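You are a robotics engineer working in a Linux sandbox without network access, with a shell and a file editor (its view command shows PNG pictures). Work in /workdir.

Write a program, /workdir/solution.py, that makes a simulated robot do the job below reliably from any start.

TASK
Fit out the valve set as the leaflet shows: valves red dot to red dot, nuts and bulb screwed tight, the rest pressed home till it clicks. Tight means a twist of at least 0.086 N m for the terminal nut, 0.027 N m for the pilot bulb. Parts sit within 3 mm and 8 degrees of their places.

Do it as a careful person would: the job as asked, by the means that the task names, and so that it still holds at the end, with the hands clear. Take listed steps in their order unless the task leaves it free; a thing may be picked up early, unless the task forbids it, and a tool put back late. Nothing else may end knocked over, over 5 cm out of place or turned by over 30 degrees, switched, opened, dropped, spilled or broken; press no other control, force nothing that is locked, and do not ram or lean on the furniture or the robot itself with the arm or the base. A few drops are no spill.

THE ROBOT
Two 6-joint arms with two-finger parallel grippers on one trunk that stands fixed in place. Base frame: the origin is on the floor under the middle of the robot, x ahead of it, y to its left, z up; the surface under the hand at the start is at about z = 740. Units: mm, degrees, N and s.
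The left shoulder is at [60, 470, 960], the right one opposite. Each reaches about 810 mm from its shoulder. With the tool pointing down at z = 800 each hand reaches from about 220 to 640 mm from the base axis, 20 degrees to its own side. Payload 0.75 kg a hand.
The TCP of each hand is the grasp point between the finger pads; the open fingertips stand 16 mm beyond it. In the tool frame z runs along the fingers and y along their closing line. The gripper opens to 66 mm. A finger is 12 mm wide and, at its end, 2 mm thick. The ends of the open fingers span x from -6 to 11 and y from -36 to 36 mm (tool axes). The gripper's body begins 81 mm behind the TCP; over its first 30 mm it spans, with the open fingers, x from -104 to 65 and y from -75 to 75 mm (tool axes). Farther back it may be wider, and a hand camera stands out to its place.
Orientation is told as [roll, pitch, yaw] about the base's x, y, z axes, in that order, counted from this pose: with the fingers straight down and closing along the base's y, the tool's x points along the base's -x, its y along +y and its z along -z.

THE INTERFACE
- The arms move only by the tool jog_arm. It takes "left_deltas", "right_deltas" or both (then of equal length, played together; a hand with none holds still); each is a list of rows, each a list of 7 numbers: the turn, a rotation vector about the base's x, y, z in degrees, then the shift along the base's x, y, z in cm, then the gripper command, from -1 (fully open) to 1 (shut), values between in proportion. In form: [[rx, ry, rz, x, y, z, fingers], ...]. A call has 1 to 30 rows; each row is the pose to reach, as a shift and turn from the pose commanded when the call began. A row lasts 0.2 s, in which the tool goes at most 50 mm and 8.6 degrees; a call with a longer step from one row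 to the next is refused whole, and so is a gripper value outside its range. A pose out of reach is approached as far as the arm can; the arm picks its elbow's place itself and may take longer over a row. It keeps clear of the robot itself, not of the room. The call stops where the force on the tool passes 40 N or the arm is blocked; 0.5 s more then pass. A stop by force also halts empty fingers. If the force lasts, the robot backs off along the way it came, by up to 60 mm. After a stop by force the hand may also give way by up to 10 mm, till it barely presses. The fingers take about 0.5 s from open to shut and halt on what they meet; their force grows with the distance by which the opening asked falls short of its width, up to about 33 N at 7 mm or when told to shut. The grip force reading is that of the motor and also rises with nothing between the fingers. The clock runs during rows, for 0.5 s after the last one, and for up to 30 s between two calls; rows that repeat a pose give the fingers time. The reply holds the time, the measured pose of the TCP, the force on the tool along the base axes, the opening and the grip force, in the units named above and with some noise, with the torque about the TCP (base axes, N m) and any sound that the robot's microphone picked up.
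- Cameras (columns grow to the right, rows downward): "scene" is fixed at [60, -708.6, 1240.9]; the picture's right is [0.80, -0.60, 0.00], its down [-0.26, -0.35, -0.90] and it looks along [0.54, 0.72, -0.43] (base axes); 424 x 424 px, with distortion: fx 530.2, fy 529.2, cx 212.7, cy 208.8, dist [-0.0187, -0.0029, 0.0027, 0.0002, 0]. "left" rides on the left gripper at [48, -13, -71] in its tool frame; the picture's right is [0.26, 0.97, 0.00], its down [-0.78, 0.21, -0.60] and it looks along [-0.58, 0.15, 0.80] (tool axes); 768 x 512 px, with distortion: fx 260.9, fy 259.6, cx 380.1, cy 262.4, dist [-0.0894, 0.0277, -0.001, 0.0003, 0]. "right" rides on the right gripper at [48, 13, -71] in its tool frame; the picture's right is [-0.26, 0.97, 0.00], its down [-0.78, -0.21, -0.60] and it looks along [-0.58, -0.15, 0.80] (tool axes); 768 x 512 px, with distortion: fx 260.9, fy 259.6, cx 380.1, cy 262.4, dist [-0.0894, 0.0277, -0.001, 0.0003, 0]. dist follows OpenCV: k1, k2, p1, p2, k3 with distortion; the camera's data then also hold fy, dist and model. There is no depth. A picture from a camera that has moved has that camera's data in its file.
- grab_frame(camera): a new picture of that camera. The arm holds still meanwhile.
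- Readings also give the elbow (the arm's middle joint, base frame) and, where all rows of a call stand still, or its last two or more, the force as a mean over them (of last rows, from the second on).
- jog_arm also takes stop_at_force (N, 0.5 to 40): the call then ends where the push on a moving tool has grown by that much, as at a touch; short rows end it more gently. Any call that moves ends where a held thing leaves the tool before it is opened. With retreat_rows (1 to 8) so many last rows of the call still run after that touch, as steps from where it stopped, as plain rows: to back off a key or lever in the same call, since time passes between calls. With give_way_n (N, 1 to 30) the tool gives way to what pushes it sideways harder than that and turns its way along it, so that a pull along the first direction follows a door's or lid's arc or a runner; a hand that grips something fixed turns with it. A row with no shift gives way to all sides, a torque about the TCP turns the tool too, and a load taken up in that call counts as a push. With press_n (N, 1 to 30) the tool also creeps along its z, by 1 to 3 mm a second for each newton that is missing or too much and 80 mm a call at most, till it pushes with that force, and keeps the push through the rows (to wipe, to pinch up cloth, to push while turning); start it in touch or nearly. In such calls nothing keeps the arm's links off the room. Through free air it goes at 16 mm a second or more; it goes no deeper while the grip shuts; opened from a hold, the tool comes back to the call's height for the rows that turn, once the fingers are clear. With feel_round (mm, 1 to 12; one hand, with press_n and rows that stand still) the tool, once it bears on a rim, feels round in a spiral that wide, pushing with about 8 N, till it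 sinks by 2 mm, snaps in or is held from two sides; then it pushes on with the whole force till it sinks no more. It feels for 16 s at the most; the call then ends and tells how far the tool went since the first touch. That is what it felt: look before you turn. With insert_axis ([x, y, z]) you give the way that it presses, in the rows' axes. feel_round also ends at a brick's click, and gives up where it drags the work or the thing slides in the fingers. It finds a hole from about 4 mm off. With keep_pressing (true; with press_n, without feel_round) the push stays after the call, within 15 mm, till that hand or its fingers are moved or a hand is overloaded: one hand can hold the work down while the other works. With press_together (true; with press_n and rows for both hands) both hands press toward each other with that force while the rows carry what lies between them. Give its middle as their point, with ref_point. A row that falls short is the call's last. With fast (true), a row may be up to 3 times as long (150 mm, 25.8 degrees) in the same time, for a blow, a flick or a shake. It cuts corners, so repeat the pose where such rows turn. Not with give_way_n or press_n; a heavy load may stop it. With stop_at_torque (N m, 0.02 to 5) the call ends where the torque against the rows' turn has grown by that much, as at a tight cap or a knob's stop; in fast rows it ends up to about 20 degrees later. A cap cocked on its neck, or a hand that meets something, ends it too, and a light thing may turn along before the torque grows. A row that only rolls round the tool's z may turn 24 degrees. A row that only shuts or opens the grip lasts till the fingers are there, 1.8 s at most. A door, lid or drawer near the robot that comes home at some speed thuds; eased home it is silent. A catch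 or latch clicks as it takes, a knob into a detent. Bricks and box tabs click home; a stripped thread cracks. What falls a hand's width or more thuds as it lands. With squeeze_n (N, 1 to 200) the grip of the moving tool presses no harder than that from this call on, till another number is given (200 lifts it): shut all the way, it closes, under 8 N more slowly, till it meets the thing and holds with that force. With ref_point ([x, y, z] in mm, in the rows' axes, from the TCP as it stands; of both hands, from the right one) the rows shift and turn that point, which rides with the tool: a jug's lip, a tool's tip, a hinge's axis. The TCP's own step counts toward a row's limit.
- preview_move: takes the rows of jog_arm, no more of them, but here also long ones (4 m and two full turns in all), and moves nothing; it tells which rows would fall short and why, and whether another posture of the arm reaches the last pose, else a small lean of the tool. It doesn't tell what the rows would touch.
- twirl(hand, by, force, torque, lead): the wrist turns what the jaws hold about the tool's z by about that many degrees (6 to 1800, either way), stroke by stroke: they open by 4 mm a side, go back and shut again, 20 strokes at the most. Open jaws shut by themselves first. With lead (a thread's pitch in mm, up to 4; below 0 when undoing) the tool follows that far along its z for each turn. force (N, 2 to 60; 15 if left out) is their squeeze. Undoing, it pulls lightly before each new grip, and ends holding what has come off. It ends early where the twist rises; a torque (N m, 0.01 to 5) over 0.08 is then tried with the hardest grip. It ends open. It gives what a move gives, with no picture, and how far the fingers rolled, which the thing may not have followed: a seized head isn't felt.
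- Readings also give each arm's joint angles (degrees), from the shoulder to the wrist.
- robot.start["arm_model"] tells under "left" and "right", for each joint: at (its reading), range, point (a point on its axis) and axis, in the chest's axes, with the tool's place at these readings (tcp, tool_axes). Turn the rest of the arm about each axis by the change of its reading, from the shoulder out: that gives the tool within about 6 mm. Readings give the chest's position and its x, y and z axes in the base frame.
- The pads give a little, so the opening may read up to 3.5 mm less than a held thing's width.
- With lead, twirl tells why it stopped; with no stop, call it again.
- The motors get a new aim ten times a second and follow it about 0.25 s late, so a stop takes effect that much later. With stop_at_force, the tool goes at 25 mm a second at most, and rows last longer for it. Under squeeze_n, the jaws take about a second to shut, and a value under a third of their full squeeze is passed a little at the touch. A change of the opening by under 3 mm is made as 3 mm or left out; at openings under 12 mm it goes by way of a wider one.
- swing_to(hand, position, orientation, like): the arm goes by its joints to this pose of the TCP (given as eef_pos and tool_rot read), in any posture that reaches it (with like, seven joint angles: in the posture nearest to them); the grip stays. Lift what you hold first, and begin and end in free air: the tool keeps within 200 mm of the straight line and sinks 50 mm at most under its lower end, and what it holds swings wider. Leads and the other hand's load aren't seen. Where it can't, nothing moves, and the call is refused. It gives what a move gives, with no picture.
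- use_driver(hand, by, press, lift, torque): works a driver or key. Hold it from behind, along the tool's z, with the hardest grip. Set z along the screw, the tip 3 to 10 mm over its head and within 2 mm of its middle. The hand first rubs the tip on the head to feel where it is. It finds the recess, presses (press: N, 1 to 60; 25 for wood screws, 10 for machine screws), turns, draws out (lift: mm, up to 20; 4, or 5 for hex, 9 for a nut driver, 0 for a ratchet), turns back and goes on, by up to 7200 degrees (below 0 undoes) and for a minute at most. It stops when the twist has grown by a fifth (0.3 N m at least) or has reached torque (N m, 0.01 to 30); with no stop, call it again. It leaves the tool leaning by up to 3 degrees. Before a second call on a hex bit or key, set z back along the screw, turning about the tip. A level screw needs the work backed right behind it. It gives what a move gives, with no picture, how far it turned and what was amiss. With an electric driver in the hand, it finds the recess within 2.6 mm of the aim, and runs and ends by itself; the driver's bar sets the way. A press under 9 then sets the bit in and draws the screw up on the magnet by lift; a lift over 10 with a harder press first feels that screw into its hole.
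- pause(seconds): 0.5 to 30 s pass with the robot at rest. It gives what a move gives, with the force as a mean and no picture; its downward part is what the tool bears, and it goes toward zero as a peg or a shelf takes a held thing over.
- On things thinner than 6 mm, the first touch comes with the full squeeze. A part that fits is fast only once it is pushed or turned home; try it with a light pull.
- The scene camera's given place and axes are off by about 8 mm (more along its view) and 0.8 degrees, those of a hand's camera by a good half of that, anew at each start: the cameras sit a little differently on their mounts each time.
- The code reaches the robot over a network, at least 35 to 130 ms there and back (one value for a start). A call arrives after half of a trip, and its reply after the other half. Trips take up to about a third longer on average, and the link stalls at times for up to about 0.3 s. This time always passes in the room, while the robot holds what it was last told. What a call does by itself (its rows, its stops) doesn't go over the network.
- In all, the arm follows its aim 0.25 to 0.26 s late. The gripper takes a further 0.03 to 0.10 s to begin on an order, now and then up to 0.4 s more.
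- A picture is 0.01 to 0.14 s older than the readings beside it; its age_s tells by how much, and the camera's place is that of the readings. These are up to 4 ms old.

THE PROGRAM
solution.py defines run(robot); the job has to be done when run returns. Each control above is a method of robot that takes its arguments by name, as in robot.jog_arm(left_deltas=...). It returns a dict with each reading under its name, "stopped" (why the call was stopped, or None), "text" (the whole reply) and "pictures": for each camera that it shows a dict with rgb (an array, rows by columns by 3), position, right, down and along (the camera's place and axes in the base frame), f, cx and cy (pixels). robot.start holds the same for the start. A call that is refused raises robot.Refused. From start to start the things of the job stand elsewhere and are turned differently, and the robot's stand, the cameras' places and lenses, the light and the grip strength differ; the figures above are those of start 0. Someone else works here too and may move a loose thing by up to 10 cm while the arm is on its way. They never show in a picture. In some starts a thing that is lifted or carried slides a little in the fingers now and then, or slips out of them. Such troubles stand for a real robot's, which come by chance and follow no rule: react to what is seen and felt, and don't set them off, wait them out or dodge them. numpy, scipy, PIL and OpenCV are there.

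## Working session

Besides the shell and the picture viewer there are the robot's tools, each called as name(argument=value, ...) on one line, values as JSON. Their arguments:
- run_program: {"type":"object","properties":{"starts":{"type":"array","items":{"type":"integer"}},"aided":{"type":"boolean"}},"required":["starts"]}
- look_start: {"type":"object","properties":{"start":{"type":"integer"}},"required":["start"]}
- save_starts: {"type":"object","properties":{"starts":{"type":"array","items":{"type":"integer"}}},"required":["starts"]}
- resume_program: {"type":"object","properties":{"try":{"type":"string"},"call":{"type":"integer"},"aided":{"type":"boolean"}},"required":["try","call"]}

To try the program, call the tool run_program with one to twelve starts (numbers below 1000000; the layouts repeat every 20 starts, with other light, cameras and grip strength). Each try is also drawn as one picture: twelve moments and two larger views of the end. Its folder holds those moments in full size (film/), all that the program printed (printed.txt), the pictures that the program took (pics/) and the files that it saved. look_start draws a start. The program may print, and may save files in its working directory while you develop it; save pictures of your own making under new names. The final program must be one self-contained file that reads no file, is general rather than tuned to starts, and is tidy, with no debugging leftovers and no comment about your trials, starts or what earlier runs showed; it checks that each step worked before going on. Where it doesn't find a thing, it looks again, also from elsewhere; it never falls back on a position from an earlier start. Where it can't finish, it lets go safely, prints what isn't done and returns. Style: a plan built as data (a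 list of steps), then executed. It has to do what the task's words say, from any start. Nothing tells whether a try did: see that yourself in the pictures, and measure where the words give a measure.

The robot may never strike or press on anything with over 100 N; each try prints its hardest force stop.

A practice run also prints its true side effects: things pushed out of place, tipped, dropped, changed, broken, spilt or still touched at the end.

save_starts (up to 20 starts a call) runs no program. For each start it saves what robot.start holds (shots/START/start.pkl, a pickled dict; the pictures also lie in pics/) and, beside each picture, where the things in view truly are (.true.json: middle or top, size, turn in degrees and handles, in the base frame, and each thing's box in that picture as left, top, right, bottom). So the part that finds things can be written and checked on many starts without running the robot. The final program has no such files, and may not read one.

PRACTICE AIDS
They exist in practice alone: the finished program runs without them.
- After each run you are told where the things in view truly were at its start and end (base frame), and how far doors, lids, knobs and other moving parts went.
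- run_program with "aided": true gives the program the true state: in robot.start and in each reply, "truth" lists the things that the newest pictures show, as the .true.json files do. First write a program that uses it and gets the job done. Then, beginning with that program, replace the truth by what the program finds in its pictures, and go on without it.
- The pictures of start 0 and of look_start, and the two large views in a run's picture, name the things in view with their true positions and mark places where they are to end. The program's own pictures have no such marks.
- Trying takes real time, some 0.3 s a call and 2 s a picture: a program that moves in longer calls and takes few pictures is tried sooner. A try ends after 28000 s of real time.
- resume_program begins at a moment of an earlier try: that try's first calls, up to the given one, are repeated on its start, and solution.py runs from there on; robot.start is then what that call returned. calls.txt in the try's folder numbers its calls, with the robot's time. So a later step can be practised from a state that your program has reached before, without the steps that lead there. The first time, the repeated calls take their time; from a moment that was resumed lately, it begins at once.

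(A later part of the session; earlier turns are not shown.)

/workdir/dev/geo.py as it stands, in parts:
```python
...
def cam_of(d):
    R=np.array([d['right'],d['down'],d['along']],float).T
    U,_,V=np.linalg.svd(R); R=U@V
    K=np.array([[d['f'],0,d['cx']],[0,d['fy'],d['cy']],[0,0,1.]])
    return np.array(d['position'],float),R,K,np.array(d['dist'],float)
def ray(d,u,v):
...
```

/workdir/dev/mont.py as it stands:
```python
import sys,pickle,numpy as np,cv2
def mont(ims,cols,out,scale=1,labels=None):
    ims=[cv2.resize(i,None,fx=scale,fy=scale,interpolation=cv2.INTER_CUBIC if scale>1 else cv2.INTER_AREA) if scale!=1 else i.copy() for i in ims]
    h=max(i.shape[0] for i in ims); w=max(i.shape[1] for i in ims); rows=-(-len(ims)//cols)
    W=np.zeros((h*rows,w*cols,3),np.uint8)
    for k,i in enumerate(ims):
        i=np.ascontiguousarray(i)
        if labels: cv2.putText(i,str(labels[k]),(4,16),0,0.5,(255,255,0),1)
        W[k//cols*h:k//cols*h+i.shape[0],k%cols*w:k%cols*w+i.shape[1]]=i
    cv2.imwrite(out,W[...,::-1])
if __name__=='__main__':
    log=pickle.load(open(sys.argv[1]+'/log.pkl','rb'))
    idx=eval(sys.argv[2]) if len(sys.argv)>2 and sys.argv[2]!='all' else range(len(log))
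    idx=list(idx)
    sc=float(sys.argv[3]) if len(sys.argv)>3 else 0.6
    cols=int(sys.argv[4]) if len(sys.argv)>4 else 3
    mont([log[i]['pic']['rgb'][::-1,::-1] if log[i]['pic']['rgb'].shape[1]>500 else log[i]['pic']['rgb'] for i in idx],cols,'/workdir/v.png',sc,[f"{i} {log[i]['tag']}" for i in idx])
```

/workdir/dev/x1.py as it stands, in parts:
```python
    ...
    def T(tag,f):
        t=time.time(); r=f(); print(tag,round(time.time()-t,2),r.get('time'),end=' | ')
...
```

View /workdir/v.png

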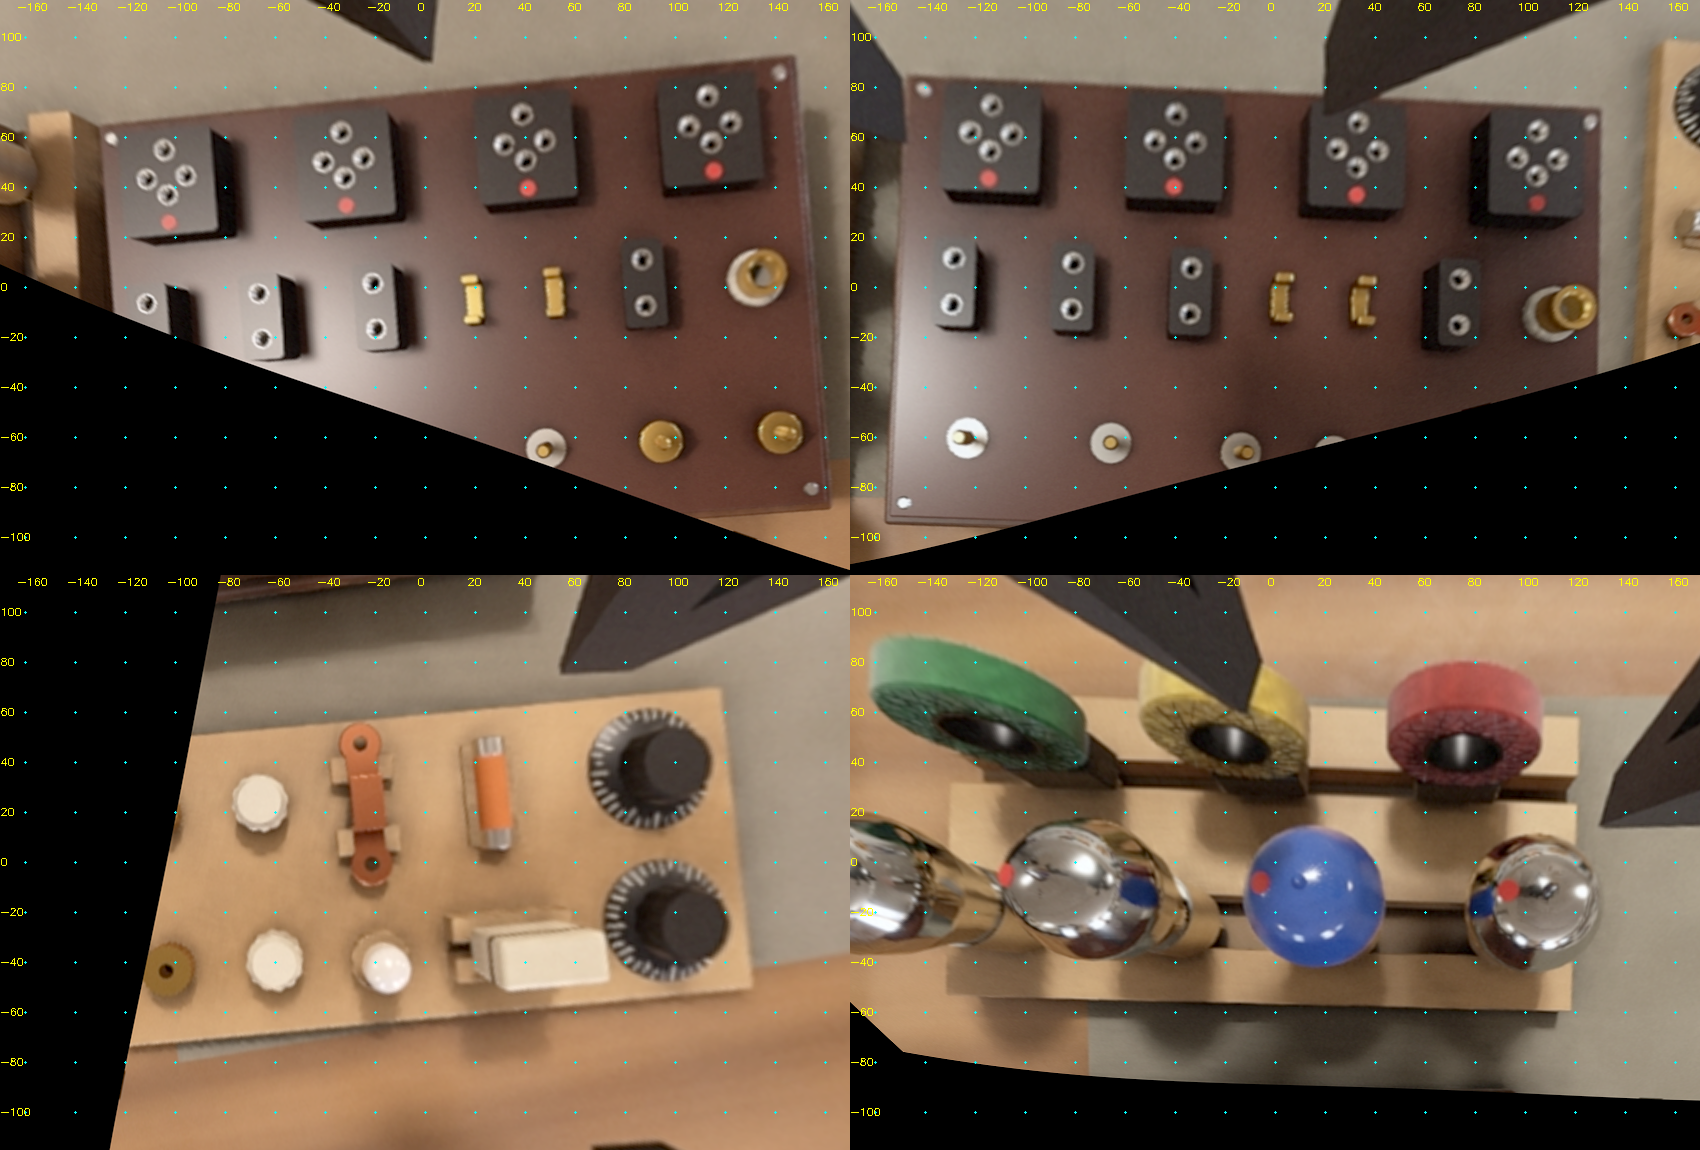

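```bash
mkdir -p /workdir/src && cd /workdir && cat > src/00_head.py <<'E'
import itertools
from dataclasses import dataclass, field

import cv2
import numpy as np
from scipy.spatial import ConvexHull
from scipy.spatial.transform import Rotation

cv2.setNumThreads(1)

# ----------------------------------------------------------------------------------------
# Poses: 4 x 4 matrices in mm. A twist is (shift in mm, rotation vector in degrees).
# ----------------------------------------------------------------------------------------
RAD = np.pi / 180
UP = np.array([0.0, 0.0, 1.0])
TABLE = 740.0


def turn(vector):
    return cv2.Rodrigues(np.asarray(vector, float) * RAD)[0]


def turn_of(matrix):
    return Rotation.from_matrix(matrix).as_rotvec(degrees=True)


def rx(angle):
    return turn((angle, 0, 0))


def ry(angle):
    return turn((0, angle, 0))


def rz(angle):
    return turn((0, 0, angle))


def pose(place=(0, 0, 0), axes=None):
    result = np.eye(4)
    result[:3, 3] = place
    if axes is not None:
        result[:3, :3] = axes
    return result


def inverse(a):
    return pose(-a[:3, :3].T @ a[:3, 3], a[:3, :3].T)


def carry(a, points):
    return np.asarray(points) @ a[:3, :3].T + a[:3, 3]


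def twisted(a, twist):
    """The pose a, moved by a twist in its own axes."""
    return a @ pose(twist[:3], turn(twist[3:]))


def twist_between(a, b):
    step = inverse(a) @ b
    return np.r_[step[:3, 3], turn_of(step[:3, :3])]


def skew(v):
    return np.array([[0, -v[2], v[1]], [v[2], 0, -v[0]], [-v[1], v[0], 0]])


def adjoint(a):
    """Takes a twist in the frame a to the same motion told in a's parent frame."""
    axes = a[:3, :3]
    return np.block([[axes, skew(a[:3, 3]) @ axes * RAD], [np.zeros((3, 3)), axes]])


def shifted(a, shift):
    return pose(shift) @ a


def norm(v):
    return float(np.linalg.norm(v))


def unit(v):
    return v / np.maximum(np.linalg.norm(v, axis=-1, keepdims=True), 1e-9)


def wrap(angle, period=360.0):
    return (angle + period / 2) % period - period / 2


def heading(v):
    return np.arctan2(v[1], v[0]) / RAD


def angle_between(a, b):
    return np.arccos(np.clip(unit(a) @ unit(b), -1, 1)) / RAD


E
cat > src/10_shape.py <<'E'
# ----------------------------------------------------------------------------------------
# Solid models: convex blocks and cones, with points along the edges that a camera can see
# ----------------------------------------------------------------------------------------
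FACES = 14


class Shape:
    def __init__(self):
        self.blocks, self.cones, self.edges, self.flanks, self.solids = [], [], [], [], []

    def _solid(self, middle, radius, colour):
        self.solids.append(np.r_[middle, radius, colour])
        return len(self.solids) - 1

    def _edge(self, points, tangents, owner):
        count = len(points)
        self.edges.append(np.c_[points, np.broadcast_to(tangents, (count, 3)),
                                np.full(count, owner), np.arange(count)])

    def line(self, a, b, owner, gap=2.0, trim=0.0):
        a, b = np.asarray(a, float), np.asarray(b, float)
        length = norm(b - a)
        count = max(1, int((length - 2 * trim) / gap + 0.37))
        along = trim + (np.arange(count) + 0.5) / count * (length - 2 * trim)
        self._edge(a + np.outer(along, unit(b - a)), (b - a) / length * gap, owner)

    def hull(self, corners, colour):
        corners = np.asarray(corners, float)
        planes = ConvexHull(corners).equations
        planes = planes[np.sort(np.unique(planes.round(4) + 0.0, axis=0, return_index=True)[1])][:FACES]
        middle = (corners.min(0) + corners.max(0)) / 2
        owner = self._solid(middle, np.linalg.norm(corners - middle, axis=1).max(), colour)
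        self.blocks.append((owner, np.r_[planes, np.repeat(planes[:1], FACES - len(planes), 0)]))
        return owner

    def box(self, x, y, z, colour, rounded=0.0, gap=2.0, frame=None, foot=True):
        """A box between the given limits; its upright edges may be rounded."""
        frame = np.eye(4) if frame is None else frame
        ring = [(x[0], y[0]), (x[1], y[0]), (x[1], y[1]), (x[0], y[1])]
        owner = self.hull(carry(frame, [(*c, h) for c in ring for h in z]), colour)
        for a, b in zip(ring, ring[1:] + ring[:1]):
            for h in (z if foot else z[1:]):
                self.line(*carry(frame, [(*a, h), (*b, h)]), owner, gap, rounded + 0.3)
            if not rounded and z[1] - z[0] > 2.5:
                self.line(*carry(frame, [(*a, z[0]), (*a, z[1])]), owner, gap, 0.3)
        return self

    def lathe(self, frame, profile, colour, rims=None, gap=1.6, outline=True):
        """A body turned about the frame's z from (radius, height) pairs; rims lists its sharp edges."""
        frame = pose((*frame, 0)) if len(frame) == 2 else frame
        axis, owners = frame[:3, 2], []
        for (r0, z0), (r1, z1) in zip(profile, profile[1:]):
            if z1 - z0 > 1e-6:
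                foot = frame[:3, 3] + axis * z0
                owner = self._solid(foot + axis * (z1 - z0) / 2, np.hypot(max(r0, r1), (z1 - z0) / 2), colour)
                self.cones.append(np.r_[owner, foot, axis, z1 - z0, r0, r1])
                length = np.hypot(z1 - z0, r1 - r0)
                count = int(length / gap + 0.37) if outline and z1 - z0 > 0.9 else 0
                self.flanks += [(len(self.cones) - 1, (k + 0.5) / count, side, gap / length, k)
                                for k in range(count) for side in (-1, 1)]
            owners.append(len(self.solids) - 1 if z1 - z0 > 1e-6 else None)
        for k in (range(len(profile)) if rims is None else rims):
            radius, height = profile[k]
            owner = next(o for o in (owners[k - 1] if k else None, *owners[k:k + 1]) if o is not None)
            count = max(8, int(2 * np.pi * radius / gap + 0.37))
            a = (np.arange(count) + 0.5) * 2 * np.pi / count
            points = np.c_[radius * np.cos(a), radius * np.sin(a), np.full(count, height)]
            tangents = np.c_[-np.sin(a), np.cos(a), 0 * a] * 2 * np.pi * radius / count
            self._edge(carry(frame, points), tangents @ frame[:3, :3].T, owner)
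        return self

    def disc(self, frame, radius, height, colour):
        return self.lathe(frame, [(radius, height - 0.3), (radius, height + 0.05)], colour, [1])

    def done(self):
        self.solids = np.array(self.solids)
        self.block_ids = np.array([b[0] for b in self.blocks], int)
        self.blocks = np.array([b[1] for b in self.blocks]).reshape(-1, FACES, 4)
        self.cones = np.array(self.cones).reshape(-1, 10)
        self.edges = np.concatenate(self.edges + [np.zeros((0, 8))])
        self.flanks = np.array(self.flanks).reshape(-1, 5)
        return self

    def contour(self, eye):
        """Rows of (point, tangent, solid, count along the edge): sharp edges and outlines seen from eye."""
        cone, (_, part, side, step, count) = self.cones[self.flanks[:, 0].astype(int)], self.flanks.T
        foot, axis, height, r0, r1 = cone[:, 1:4], cone[:, 4:7], cone[:, 7], cone[:, 8], cone[:, 9]
        rise = ((eye - foot) * axis).sum(1)
        across = eye - foot - rise[:, None] * axis
        cos = (r0 + (r1 - r0) / height * rise) / np.maximum(np.linalg.norm(across, axis=1), 1e-6)
        out = unit(across)
        out = out * cos[:, None] + np.cross(axis, out) * (side * np.sqrt(np.clip(1 - cos ** 2, 0, 1)))[:, None]
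        slope = axis * height[:, None] + out * (r1 - r0)[:, None]
        tangent = slope * (step * (abs(cos) < 1))[:, None]
        return np.r_[self.edges, np.c_[foot + out * r0[:, None] + slope * part[:, None], tangent, cone[:, 0], count]]


class Sight:
    """Shapes placed in a camera's frame, for casting rays from the camera."""

    def __init__(self, placed):
        solids, blocks, cones, self.first, rows = [], [], [], [], []
        count = blocks_so_far = cones_so_far = 0
        for shape, at in placed:
            axes = at[:3, :3]
            solids.append(np.c_[carry(at, shape.solids[:, :3]), shape.solids[:, 3:]])
            normals = shape.blocks[..., :3] @ axes.T
            blocks.append(np.concatenate([normals, (normals @ at[:3, 3] - shape.blocks[..., 3])[..., None]], 2))
            cones.append(np.c_[carry(at, shape.cones[:, 1:4]), shape.cones[:, 4:7] @ axes.T, shape.cones[:, 7:]])
            row = np.zeros(len(shape.solids), int)
            row[shape.block_ids] = blocks_so_far + np.arange(len(shape.blocks))
            row[shape.cones[:, 0].astype(int)] = -1 - cones_so_far - np.arange(len(shape.cones))
            rows.append(row)
            self.first.append(count)
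            count += len(shape.solids)
            blocks_so_far += len(shape.blocks)
            cones_so_far += len(shape.cones)
        self.first.append(count)
        self.solids, self.blocks, self.cones = (np.concatenate(x).astype('f4') for x in (solids, blocks, cones))
        self.rows = np.concatenate(rows)

    def _hit_blocks(self, rays, planes):
        rate = np.einsum('nkj,nj->nk', planes[..., :3], rays)
        reach = planes[..., 3] / np.where(abs(rate) < 1e-7, 1e-7, rate)
        entry = np.where(rate <= -1e-7, reach, -1e6)
        face = entry.argmax(1)
        pick = np.arange(len(rays))
        near, far = entry[pick, face], np.where(rate > -1e-7, reach, 1e6).min(1)
        return np.where((near < far) & (near > 0), near, np.inf), planes[pick, face, :3]

    def _hit_cones(self, rays, cones):
        cones = cones.astype(float)
        foot, axis, height, r0, r1 = cones[:, :3], cones[:, 3:6], cones[:, 6], cones[:, 7], cones[:, 8]
        rate, base, k = (rays * axis).sum(1), (foot * axis).sum(1), (r1 - r0) / height
        rate = np.where(abs(rate) < 1e-7, 1e-7, rate)
        a = 1 - (1 + k * k) * rate ** 2
        a = np.where(abs(a) < 1e-9, 1e-9, a)
        b = -(rays * foot).sum(1) + rate * base - (r0 - k * base) * k * rate
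        c = (foot * foot).sum(1) - base ** 2 - (r0 - k * base) ** 2
        square = b * b - a * c
        root = np.sqrt(np.maximum(square, 0))
        t = np.array([(-b - root) / a, (-b + root) / a, base / rate, (base + height) / rate])
        z = t[:2] * rate - base
        good = np.r_[(square > 0) & (z >= 0) & (z <= height), a * t[2:] ** 2 + 2 * b * t[2:] + c <= 0]
        t = np.where(good & (t > 0), t, np.inf)
        face, near = t.argmin(0), t.min(0)
        out = rays * np.minimum(near, 1e4)[:, None] - foot
        out = unit(unit(out - (out * axis).sum(1)[:, None] * axis) - k[:, None] * axis)
        return near, np.where((face < 2)[:, None], out, axis * (2 * face - 5)[:, None])

    def cast(self, rays):
        """For each unit ray: the distance to the first solid, its number (or -1) and its normal there."""
        rays = rays.astype('f4')
        middle, radius = self.solids[:, :3], self.solids[:, 3]
        clear = (middle ** 2).sum(1) - radius ** 2
        ray, solid = np.nonzero(rays @ middle.T > np.where(clear > 0, np.sqrt(abs(clear)), -1e6).astype('f4'))
        row = self.rows[solid]
        block = row >= 0
        reach, normal = np.empty(len(ray)), np.empty((len(ray), 3))
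        reach[block], normal[block] = self._hit_blocks(rays[ray[block]], self.blocks[row[block]])
        reach[~block], normal[~block] = self._hit_cones(rays[ray[~block]], self.cones[-1 - row[~block]])
        order = np.nonzero(np.isfinite(reach))[0]
        order = order[np.argsort(-reach[order])]
        distance, which, facing = np.full(len(rays), np.inf), np.full(len(rays), -1), np.zeros((len(rays), 3))
        distance[ray[order]], which[ray[order]], facing[ray[order]] = reach[order], solid[order], normal[order]
        return distance, which, facing

    def colours(self, which, facing, up):
        """The colours to be expected, lit from above; a bench of middle tone lies behind all."""
        lit = self.solids[which, 4:7] * (0.62 + 0.38 * np.clip(facing @ up, -0.4, 1))[:, None]
        return np.where((which >= 0)[:, None], lit, BENCH[:3])


E
cat > src/20_picture.py <<'E'
# ----------------------------------------------------------------------------------------
# Pictures, and fitting a shape's pose to the edges in a picture
# ----------------------------------------------------------------------------------------
class Picture:
    def __init__(self, data):
        self.rgb = np.ascontiguousarray(data['rgb'])
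        self.image = cv2.GaussianBlur(self.rgb.astype('f4'), (0, 0), 0.6)
        self.focus = np.array([data['f'], data.get('fy', data['f'])], float)
        self.centre = np.array([data['cx'], data['cy']], float)
        self.lens = np.array(data.get('dist', np.zeros(5)), float)
        self.size = np.array(self.rgb.shape[1::-1])
        u, _, v = np.linalg.svd(np.array([data['right'], data['down'], data['along']], float).T)
        self.told = pose(data['position'], u @ v)
        self._maps = None

    def project(self, points):
        depth = np.maximum(points[..., 2], 1e-3)
        x, y = np.clip(points[..., 0] / depth, -9, 9), np.clip(points[..., 1] / depth, -9, 9)
        k1, k2, p1, p2, k3 = self.lens
        r = x * x + y * y
        near = np.minimum(r, 5)
        scale = 1 + near * (k1 + near * (k2 + near * k3))
        bent = np.stack([x * scale + 2 * p1 * x * y + p2 * (r + 2 * x * x),
                         y * scale + 2 * p2 * x * y + p1 * (r + 2 * y * y)], -1)
        return bent * self.focus + self.centre

    def rays(self, pixels):
        matrix = np.array([[self.focus[0], 0, self.centre[0]], [0, self.focus[1], self.centre[1]], [0, 0, 1]])
        flat = cv2.undistortPointsIter(np.array(pixels, float).reshape(-1, 1, 2), matrix, self.lens,
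                                       None, None, (cv2.TERM_CRITERIA_COUNT, 12, 0))[:, 0]
        return unit(np.c_[flat, np.ones(len(flat))])

    def shows(self, pixels, margin=4):
        return ((pixels > margin) & (pixels < self.size - 1 - margin)).all(-1)

    def sample(self, pixels):
        pixels = pixels.astype('f4')
        return cv2.remap(self.image, pixels[..., 0], pixels[..., 1], cv2.INTER_LINEAR,
                         borderMode=cv2.BORDER_REPLICATE)

    def edge_maps(self):
        """At half size, for 8 directions: how clear an edge across that direction is, spread out a little."""
        if self._maps is None:
            small = cv2.resize(self.image, None, fx=0.5, fy=0.5, interpolation=cv2.INTER_AREA)
            small = np.log(small + 25)
            gx, gy = (cv2.Sobel(small, cv2.CV_32F, *d, scale=0.25) for d in ((1, 0), (0, 1)))
            xx, yy, xy = (cv2.transform(g, np.ones((1, 3), 'f4')) for g in (gx * gx, gy * gy, gx * gy))
            power = xx + yy + 1e-9
            strength = power / (power + 0.05)
            maps = []
            for a in np.arange(8) * np.pi / 8:
                c, s = float(np.cos(a)), float(np.sin(a))
                fitting = np.square(np.square((xx * (c * c) + yy * (s * s) + xy * (2 * c * s)) / power))
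                clear = cv2.GaussianBlur(cv2.dilate(strength * fitting, np.ones((2, 2), 'u1')), (0, 0), 0.9)
                maps.append(clear - cv2.blur(clear, (15, 15)) * 0.8)
            self._maps = np.array(maps)
        return self._maps


class Outline:
    """The edge points of a shape that the camera should see, with the colours expected on both sides."""

    def __init__(self, picture, shape, at, others, up, spacing=4.0, margin=4):
        self.picture, self.at = picture, at
        rows = shape.contour(inverse(at)[:3, 3])
        points, tangents = carry(at, rows[:, :3]), rows[:, 3:6] @ at[:3, :3].T
        pixels = picture.project(points)
        along = (picture.project(points + 0.05 * tangents) - pixels) * 20
        step = np.linalg.norm(along, axis=1)
        steep = np.linalg.norm(np.cross(unit(tangents), unit(points)), axis=1) > 0.2
        stride = np.clip(np.round(spacing / np.maximum(step, 1e-3)), 1, 9)
        index = np.nonzero((points[:, 2] > 10) & picture.shows(pixels, margin) & steep
                           & (rows[:, 7] % stride == stride // 2))[0]
        points, tangents, count = points[index], tangents[index], len(index)
        distance = np.linalg.norm(points, axis=1)
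        aside = unit(np.cross(points, tangents)) * (1.3 * distance / picture.focus[0])[:, None]
        sight = Sight([(shape, at)] + others)
        reach, which, facing = sight.cast(unit(np.r_[points - aside, points + aside]))
        colours = sight.colours(which, facing, up).reshape(2, count, 3)
        steady = np.where(which >= 0, sight.solids[which, 7], BENCH[3]).reshape(2, count).min(0)
        reach, which, facing = reach.reshape(2, count), which.reshape(2, count), facing.reshape(2, count, 3)
        own = (which >= 0) & (which < sight.first[1])
        slack = 1.0 + 0.03 * distance
        touching = own & (abs(reach - distance) < np.where(which == rows[index, 6], 3 * slack, slack))
        covered = ~own & (reach < distance - slack)
        crease = (facing[0] * facing[1]).sum(1) < 0.85
        jump = abs(np.minimum(reach[0], 1e4) - np.minimum(reach[1], 1e4)) > 3 * slack
        differ = abs(colours[0] - colours[1]).max(1) > 12
        keep = touching.any(0) & ~covered.any(0) & (crease | jump | differ)
        self.index = index[keep]
        self.points, self.pixels, self.owner = rows[self.index, :3], pixels[self.index], rows[self.index, 6]
        normal = unit(along[self.index][:, ::-1] * [-1, 1])
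        toward = picture.project(points[keep] + aside[keep]) - self.pixels
        self.normal = normal * np.sign((normal * toward).sum(1))[:, None]
        self.colours = colours[:, keep]
        change = (self.colours[1] - self.colours[0]) / (self.colours.mean((0, 2))[:, None] + 25)
        self.change = unit(change)
        contrast = np.linalg.norm(change, axis=1)
        self.sure = np.clip((contrast - 0.25) / 0.35, 0, 1) * steady[keep]
        self.weight = np.clip(0.35 + contrast, 0, 1)
        self.count = len(self.index)

    def motion(self):
        """How each point's pixel moves with a twist of the shape: count x 2 x 6."""
        points = carry(self.at, self.points)
        moves = [np.broadcast_to(axis, points.shape) for axis in self.at[:3, :3].T]
        moves += [np.cross(axis, points - self.at[:3, 3]) * RAD for axis in self.at[:3, :3].T]
        moved = self.picture.project(points + 0.01 * np.array(moves))
        return ((moved - self.pixels) * 100).transpose(1, 2, 0)

    def edges(self, span):
        """Along each normal, within span pixels: the places of the edges found and their clearness."""
        offsets = np.arange(-span - 2, span + 3)
        line = self.pixels[:, None] + offsets[None, :, None] * self.normal[:, None]
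        side = (self.normal[:, ::-1] * [-1, 1])[:, None]
        profile = (self.picture.sample(line + 0.8 * side) + self.picture.sample(line - 0.8 * side)) / 2
        change = profile[:, 2:] - profile[:, :-2]
        size = np.linalg.norm(change, axis=2)
        agreeing = np.maximum(np.einsum('nkj,nj->nk', change, self.change), 0)
        value = self.sure[:, None] * agreeing + (1 - self.sure[:, None]) * size
        before, here, after = value[:, :-2], value[:, 1:-1], value[:, 2:]
        peak = (here > before) & (here >= after)
        place = offsets[2:-2] + 0.5 * (before - after) / np.minimum(before - 2 * here + after, -1e-6) * peak
        relative = here / (profile[:, 2:-2].mean(2) + 25)
        return place, peak * relative ** 2 / (relative ** 2 + 0.16 ** 2) * np.minimum(1, 0.7 + 0.6 * relative)


@dataclass
class Fit:
    at: np.ndarray
    information: np.ndarray
    support: float
    count: int
    score: float
    outline: Outline = None
    found: np.ndarray = None
    trust: np.ndarray = None


def search(picture, shape, at, spread, others, up, tries=500, keep=3, seed=0):
    """Coarse search round a pose; the columns of spread are twists of one standard deviation."""
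    outline = Outline(picture, shape, at, others, up, spacing=6.0)
    if outline.count < 12:
        return [at]
    random = np.random.default_rng(seed)
    use = np.sort(random.permutation(outline.count)[:260])
    maps = picture.edge_maps()
    motion = (outline.motion()[use] @ spread / 2).astype('f4')
    start = (outline.pixels[use] / 2 + 0.75).astype('f4')
    plane = np.round(np.arctan2(*outline.normal[use].T[::-1]) / np.pi * 8).astype(int) % 8
    weight = (outline.weight[use] / outline.weight[use].sum()).astype('f4')
    height, width = maps.shape[1:]

    def merit(steps):
        steps = steps.astype('f4')
        x = np.clip(start[:, 0] + steps @ motion[:, 0].T, 0, width - 1).astype(int)
        y = np.clip(start[:, 1] + steps @ motion[:, 1].T, 0, height - 1).astype(int)
        return maps.ravel()[(plane * height + y) * width + x] @ weight - 0.004 * (steps ** 2).sum(1)

    rates, basis = np.linalg.eigh(np.einsum('nij,nik->jk', motion, motion) / len(use))
    rates = np.sqrt(np.maximum(rates, 1e-9))
    steps = random.normal(size=(2 * tries, len(rates))) * np.where(np.arange(len(rates)) >= len(rates) - 2, 1.3, 0.6)
    steps = np.r_[steps @ basis.T, np.zeros((1, len(rates)))]
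    values = merit(steps)
    for pixels, parents in ((1.8, 24), (1.3, 16), (0.9, 12), (0.6, 8)):
        best, order = [], np.argsort(-values)[:tries // 2]
        spots = steps[order] @ basis * rates
        free = np.ones(len(order), bool)
        while free.any() and len(best) < parents:
            k = free.argmax()
            best.append(order[k])
            free &= np.linalg.norm(spots - spots[k], axis=1) > 1.6
        brood = random.normal(size=(len(best), tries // 2 // len(best), len(rates))) * np.minimum(pixels / rates, 0.7)
        brood[:, 0] = 0
        steps = steps[best][:, None] + brood @ basis.T
        values = merit(steps.reshape(-1, len(rates)))
        winners = values.reshape(len(best), -1).argmax(1)
        steps, values = steps[np.arange(len(best)), winners], values.reshape(len(best), -1).max(1)
    order = np.argsort(-values)[:keep]
    return [twisted(at, spread @ steps[k]) for k in order if values[k] > 0.8 * values.max() or k == order[0]]


def refine(picture, shape, at, prior, spread, others, up, rounds=((6, 2.5), (3, 1.0))):
    """Pulls a pose onto the edges; it is held toward prior by spread, and moves only within spread."""
    fit = Fit(at, np.zeros((6, 6)), 0.0, 0, 0.0)
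    for span, width in rounds:
        outline = Outline(picture, shape, at, others, up)
        if outline.count < 8:
            return Fit(at, np.zeros((6, 6)), 0.0, outline.count, 0.0)
        place, clear = outline.edges(span)
        full = np.einsum('ni,nij->nj', outline.normal, outline.motion())
        slope = full @ spread
        before = np.linalg.lstsq(spread, twist_between(prior, at), rcond=None)[0]
        step, rows = np.zeros(spread.shape[1]), np.arange(outline.count)
        share = min(1.0, (40 / outline.count) ** 0.6)
        for sigma in np.geomspace(width, 0.8, 6):
            likely = clear * np.exp(-0.5 * ((place - (slope @ step)[:, None]) / sigma) ** 2)
            best = likely.argmax(1)
            found, value = place[rows, best], likely[rows, best]
            trust = outline.weight * value * value / (likely.sum(1) + 0.08)
            weight = trust * share / (0.5 * sigma) ** 2
            step = np.linalg.solve((slope.T * weight) @ slope + np.eye(len(step)), (slope.T * weight) @ found - before)
        at = twisted(at, spread @ step)
        support = float(value @ outline.weight / outline.weight.sum())
        score = float((value - 0.2) @ outline.weight) * share - 0.25 * float((before + step) @ (before + step))
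        fit = Fit(at, (full.T * weight) @ full, support, outline.count, score, outline, found, trust)
    return fit


def locate(picture, shape, prior, spread, others, up, tries=500, seed=0):
    starts = search(picture, shape, prior, spread, others, up, tries, seed=seed)
    fits = [refine(picture, shape, at, prior, spread, others, up, ((6, 2.5),)) for at in starts]
    return refine(picture, shape, max(fits, key=lambda f: f.score).at, prior, spread, others, up, ((3, 1.2),))


E
cat > dev/models.py <<'E'
# parametric models for bundle adjustment
BENCH = (155, 120, 92, 0.5)
MAROON=(78,46,43,.6); WALNUT=(75,40,28,.6); BLACK=(38,37,39,.8); NICKEL=(185,180,175,.8); RED=(215,60,55,1); BRASS=(200,150,55,.7); CHINA=(205,195,185,1)
HOLE=(12,12,12,1); BEECH=(198,148,98,1); IVORY=(205,190,165,1); COPPER=(175,80,42,.8); ORANGE=(215,100,50,1); OPAL=(220,208,200,1); MIRROR=(130,110,90,0)
CASE=dict(top=46,tx=150,ty=95,vz=57,vp=78,vy=62,vw=21,vd0=-21,vd1=21,vex=8.6,vey0=-1,vey1=11,vey2=-8.5,ver=4.2,doty=-20,dotr=3.4,
  cx0=-122,cx1=-72,cx2=-22,cx3=90,cy=2,cy3=2,cz=57,cz3=57,cw=8,cl=19,cw3=9,cl3=18,ce=10,ce3=10,cer=4.2,
  kx=33,kp=17,ky=1,kw=3,ki=7,ko=10,kz=57,kb=50,bx=130,by=1,br0=12,bz0=49,br=9.5,bz=60,bri=5.3,
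  sx0=-113,sx1=-52,sx2=3,sx3=42,sy=-63,wr=8.5,wz=47,sr=3,sz=62,sz2=62,srt=2,px0=88,px1=135,py=-63,pr=9,pz=60,tr=2.6,tz=75,scx=143,scy=88,scr=3,plz=8)
def case_shape(p):
    g=type('o',(),p); s=Shape()
    s.box((-154,154),(-99,99),(0,g.plz),WALNUT,gap=8,rounded=3)
    s.box((-g.tx,g.tx),(-g.ty,g.ty),(g.plz,g.top),MAROON,gap=5,rounded=3,foot=False)
    for x in(-1,1):
        for y in(-1,1): s.disc((x*g.scx,y*g.scy),g.scr,g.top+.5,NICKEL)
    for k in range(4):
        x=(k-1.5)*g.vp
        s.box((x-g.vw,x+g.vw),(g.vy+g.vd0,g.vy+g.vd1),(g.top,g.vz),BLACK,rounded=3,gap=3)
        for dx,dy in((-g.vex,g.vey0),(g.vex,g.vey0),(0,g.vey1),(0,g.vey2)): s.disc((x+dx,62+dy),g.ver,g.vz,NICKEL)
        s.disc((x,62+g.doty),g.dotr,g.vz,RED)
    for x,y,z,w,l,e in[(x,g.cy,g.cz,g.cw,g.cl,g.ce) for x in(g.cx0,g.cx1,g.cx2)]+[(g.cx3,g.cy3,g.cz3,g.cw3,g.cl3,g.ce3)]:
        s.box((x-w,x+w),(y-l,y+l),(g.top,z),BLACK,rounded=2,gap=3)
        for d in(-e,e): s.disc((x,y+d),g.cer,z,NICKEL)
    for x in(g.kx-g.kp,g.kx+g.kp):
        X=(x-g.kw,x+g.kw)
        s.box(X,(g.ky-g.ki,g.ky+g.ki),(g.top,g.kb),BRASS)
        s.box(X,(g.ky-g.ko,g.ky-g.ki),(g.top,g.kz),BRASS); s.box(X,(g.ky+g.ki,g.ky+g.ko),(g.top,g.kz),BRASS)
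    s.lathe((g.bx,g.by),[(g.br0,g.top),(g.br0,g.bz0)],CHINA).lathe((g.bx,g.by),[(g.br,g.bz0),(g.br,g.bz)],BRASS)
    for x,z in((g.sx0,g.sz),(g.sx1,g.sz),(g.sx2,g.sz2),(g.sx3,g.sz2)):
        s.lathe((x,g.sy),[(g.wr,g.top),(g.wr,g.wz)],NICKEL,[1]).lathe((x,g.sy),[(g.sr,g.wz),(g.sr,z-3),(g.srt,z)],BRASS,[0,2])
    for x in(g.px0,g.px1):
        s.lathe((x,g.py),[(g.pr,g.top),(g.pr,g.pz)],BRASS).lathe((x,g.py),[(g.tr,g.pz),(g.tr,g.tz-1),(g.tr-.8,g.tz)],BRASS,[2])
    return s.done()
E
cat > dev/lib.py <<'E'
import glob,pickle,sys,os,time,json
os.chdir('/workdir')
for _f in sorted(glob.glob('src/[0-2]*.py'))+['dev/models.py']: exec(compile(open(_f).read(),_f,'exec'))
from mont import mont
np.set_printoptions(precision=2,suppress=True,linewidth=200)
def draw(pic,items,scale=2,crop=None,gamma=.75,flip=True):
    im=cv2.resize((((pic.rgb/255.)**gamma)*255).astype('u1'),None,fx=scale,fy=scale,interpolation=cv2.INTER_CUBIC)
    for o,col in items:
        if isinstance(o,Fit):
            if o.outline is None: continue
            px=pic.project(carry(o.at,o.outline.points)); tr=o.trust; nn=o.outline.normal
        else: px=o.pixels; tr=np.ones(len(px)); nn=o.normal
        for p,t,n in zip(px,tr,nn):
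            a=((p+.5)*scale-.5); d=n[::-1]*[-1,1]*.6*scale
            cv2.line(im,tuple(((a-d)*16).astype(int)),tuple(((a+d)*16).astype(int)),col if t>.15 else (255,0,255),1,cv2.LINE_AA,4)
    if flip: im=im[::-1,::-1]
    if crop: x,y,w,h=[int(c*scale) for c in crop]; im=im[y:y+h,x:x+w]
    return np.ascontiguousarray(im)
E
cat > dev/t1.py <<'E'
from lib import *
log=pickle.load(open('runs/005_start14/log.pkl','rb'))
S=case_shape(CASE); W=pose((495,4,740),rz(-91)); ims=[]
for i in (14,15,17,20,33,35):
    pic=Picture(log[i]['pic']); at=inverse(pic.told)@W; up=pic.told[2,:3]
    sp=adjoint(inverse(at))@np.diag([7,7,7,2.5,2.5,2.5])
    t=time.time(); f=locate(pic,S,at,sp,[],up,tries=1500); print(i,time.time()-t,f.support,f.count,f.score,twist_between(pic.told,W@inverse(f.at)))
    ims.append(draw(pic,[(f,(0,255,0))],1.3,(0,212,640,300)))
mont(ims,2,'v.png')
E
python3 dev/t1.py
```

```text
14 0.14348912239074707 0.30537588573493324 1076 13.176168827975093 [-10.64  -2.83  -4.26  -1.3    0.47   5.44]
15 0.12238407135009766 0.241867371161675 1143 5.061591156915292 [-3.3   2.94 -0.78  1.05 -1.54  4.63]
17 0.09685564041137695 0.22084804663194138 907 1.2334571137615211 [ 2.9  -1.66 -1.61 -0.02 -3.89  4.73]
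20 0.11709141731262207 0.19221743175791337 1312 -2.0746972592119497 [-4.   -6.14 -0.44 -0.39 -1.3   3.6 ]
33 0.09652400016784668 0.3011911274165633 1077 11.680466302892818 [-15.73  -6.23 -12.02  -2.66   1.96  -1.7 ]
35 0.12142682075500488 0.2092135186666112 1273 0.28828197552491996 [-8.92 -3.5  -6.92 -0.61  1.68 -2.53]
```

View /workdir/v.png

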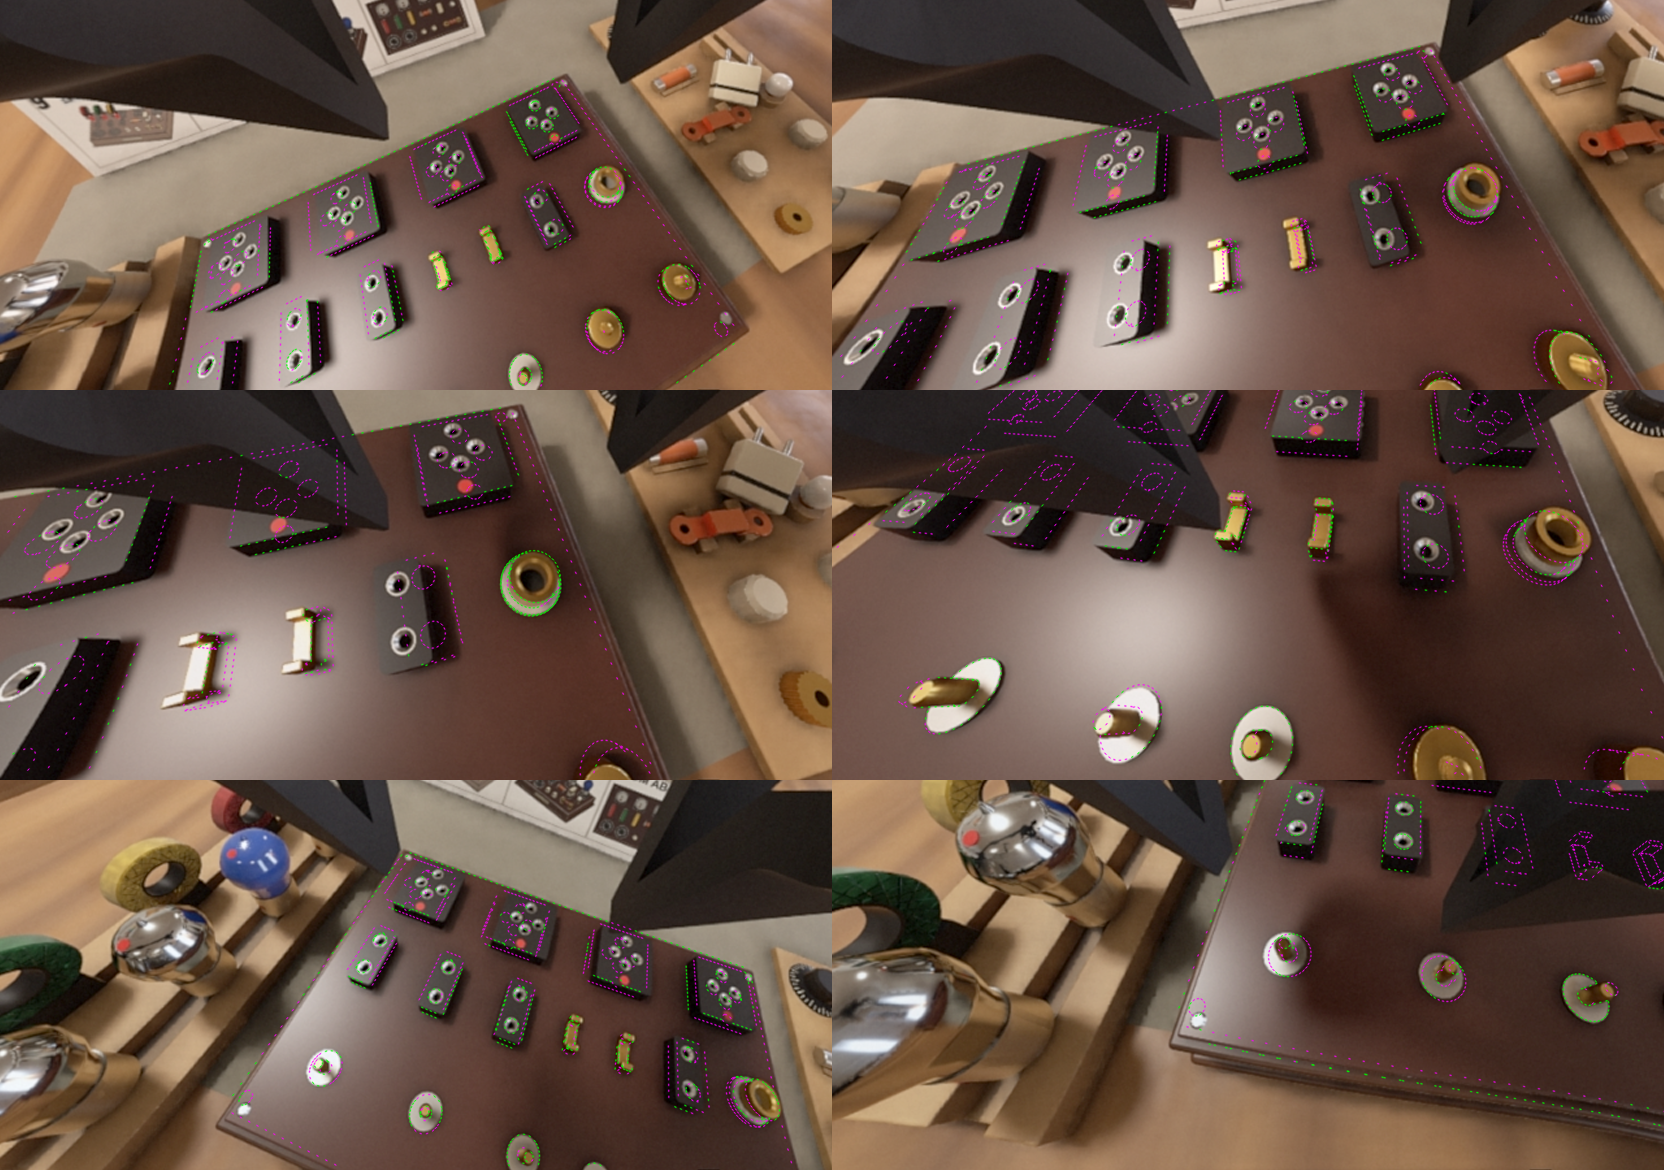

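```bash
cd /workdir; cat >> dev/lib.py <<'E'
def grid(rgb,crop=(0,0,768,512),scale=2,step=50,gamma=.5):
    x,y,w,h=crop
    im=cv2.resize((((rgb[y:y+h,x:x+w]/255.)**gamma)*255).astype('u1'),None,fx=scale,fy=scale,interpolation=cv2.INTER_CUBIC)
    for a in range(0,800,step):
        cv2.putText(im,str(a),(int((a-x+.5)*scale)-10,10),0,.38,(255,255,0)); cv2.putText(im,str(a),(0,int((a-y+.5)*scale)+4),0,.38,(255,255,0))
        for b in range(0,600,step): cv2.circle(im,(int((a-x+.5)*scale),int((b-y+.5)*scale)),1,(0,255,255),-1)
    return im
E
cd dev; python3 - <<'E'
from lib import *
log=pickle.load(open('runs/005_start14/log.pkl','rb'))
mont([grid(log[i]['pic']['rgb'],(0,180,768,332),2,gamma=.45) for i in (13,29,31)],1,'v.png')
E
```

```text
Traceback (most recent call last):
  File "<stdin>", line 1, in <module>
  File "/workdir/dev/lib.py", line 4, in <module>
    from mont import mont
ModuleNotFoundError: No module named 'mont'
```

View /workdir/v.png

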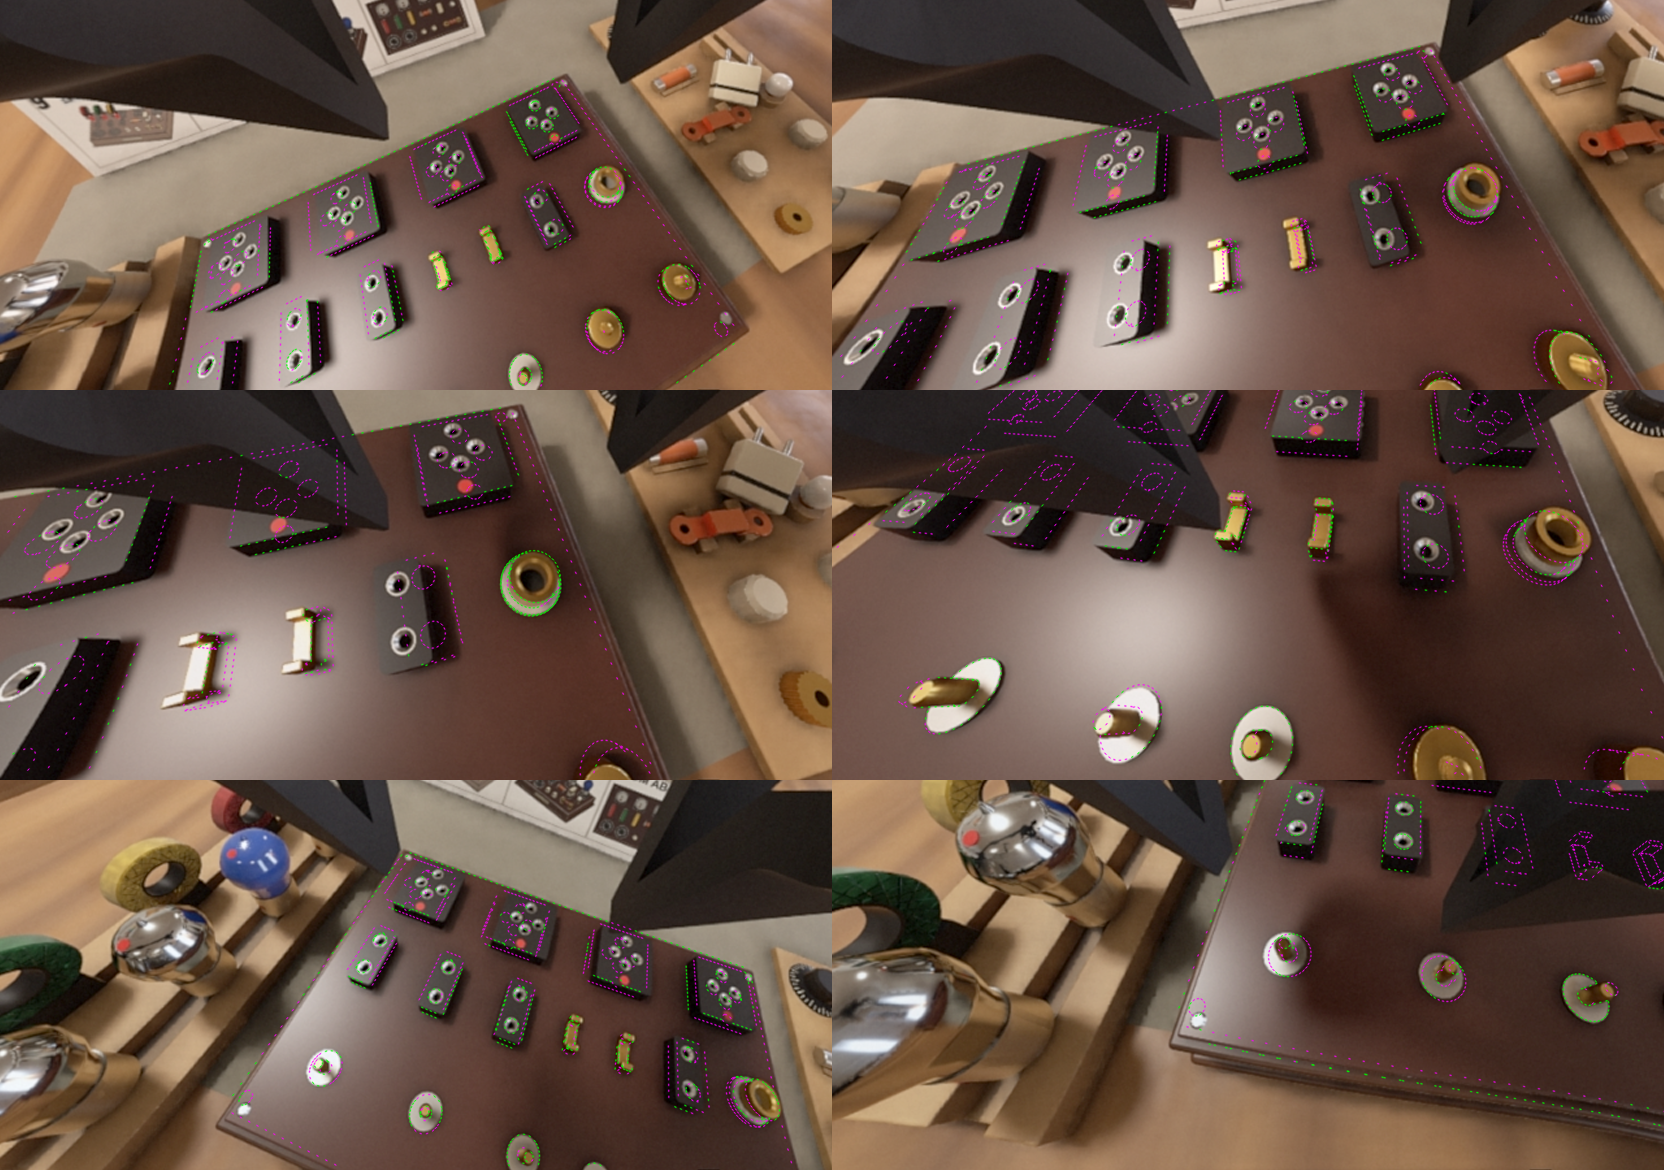

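```bash
cd /workdir; sed -i "s#^os.chdir('/workdir')#os.chdir('/workdir'); sys.path.insert(0,'/workdir/dev')#" dev/lib.py; cd dev; python3 - <<'E'
from lib import *
log=pickle.load(open('runs/005_start14/log.pkl','rb'))
mont([grid(log[i]['pic']['rgb'],(0,180,768,332),1.7,gamma=.45) for i in (13,29,31)],1,'v.png')
E
```

```text
(no output)
```

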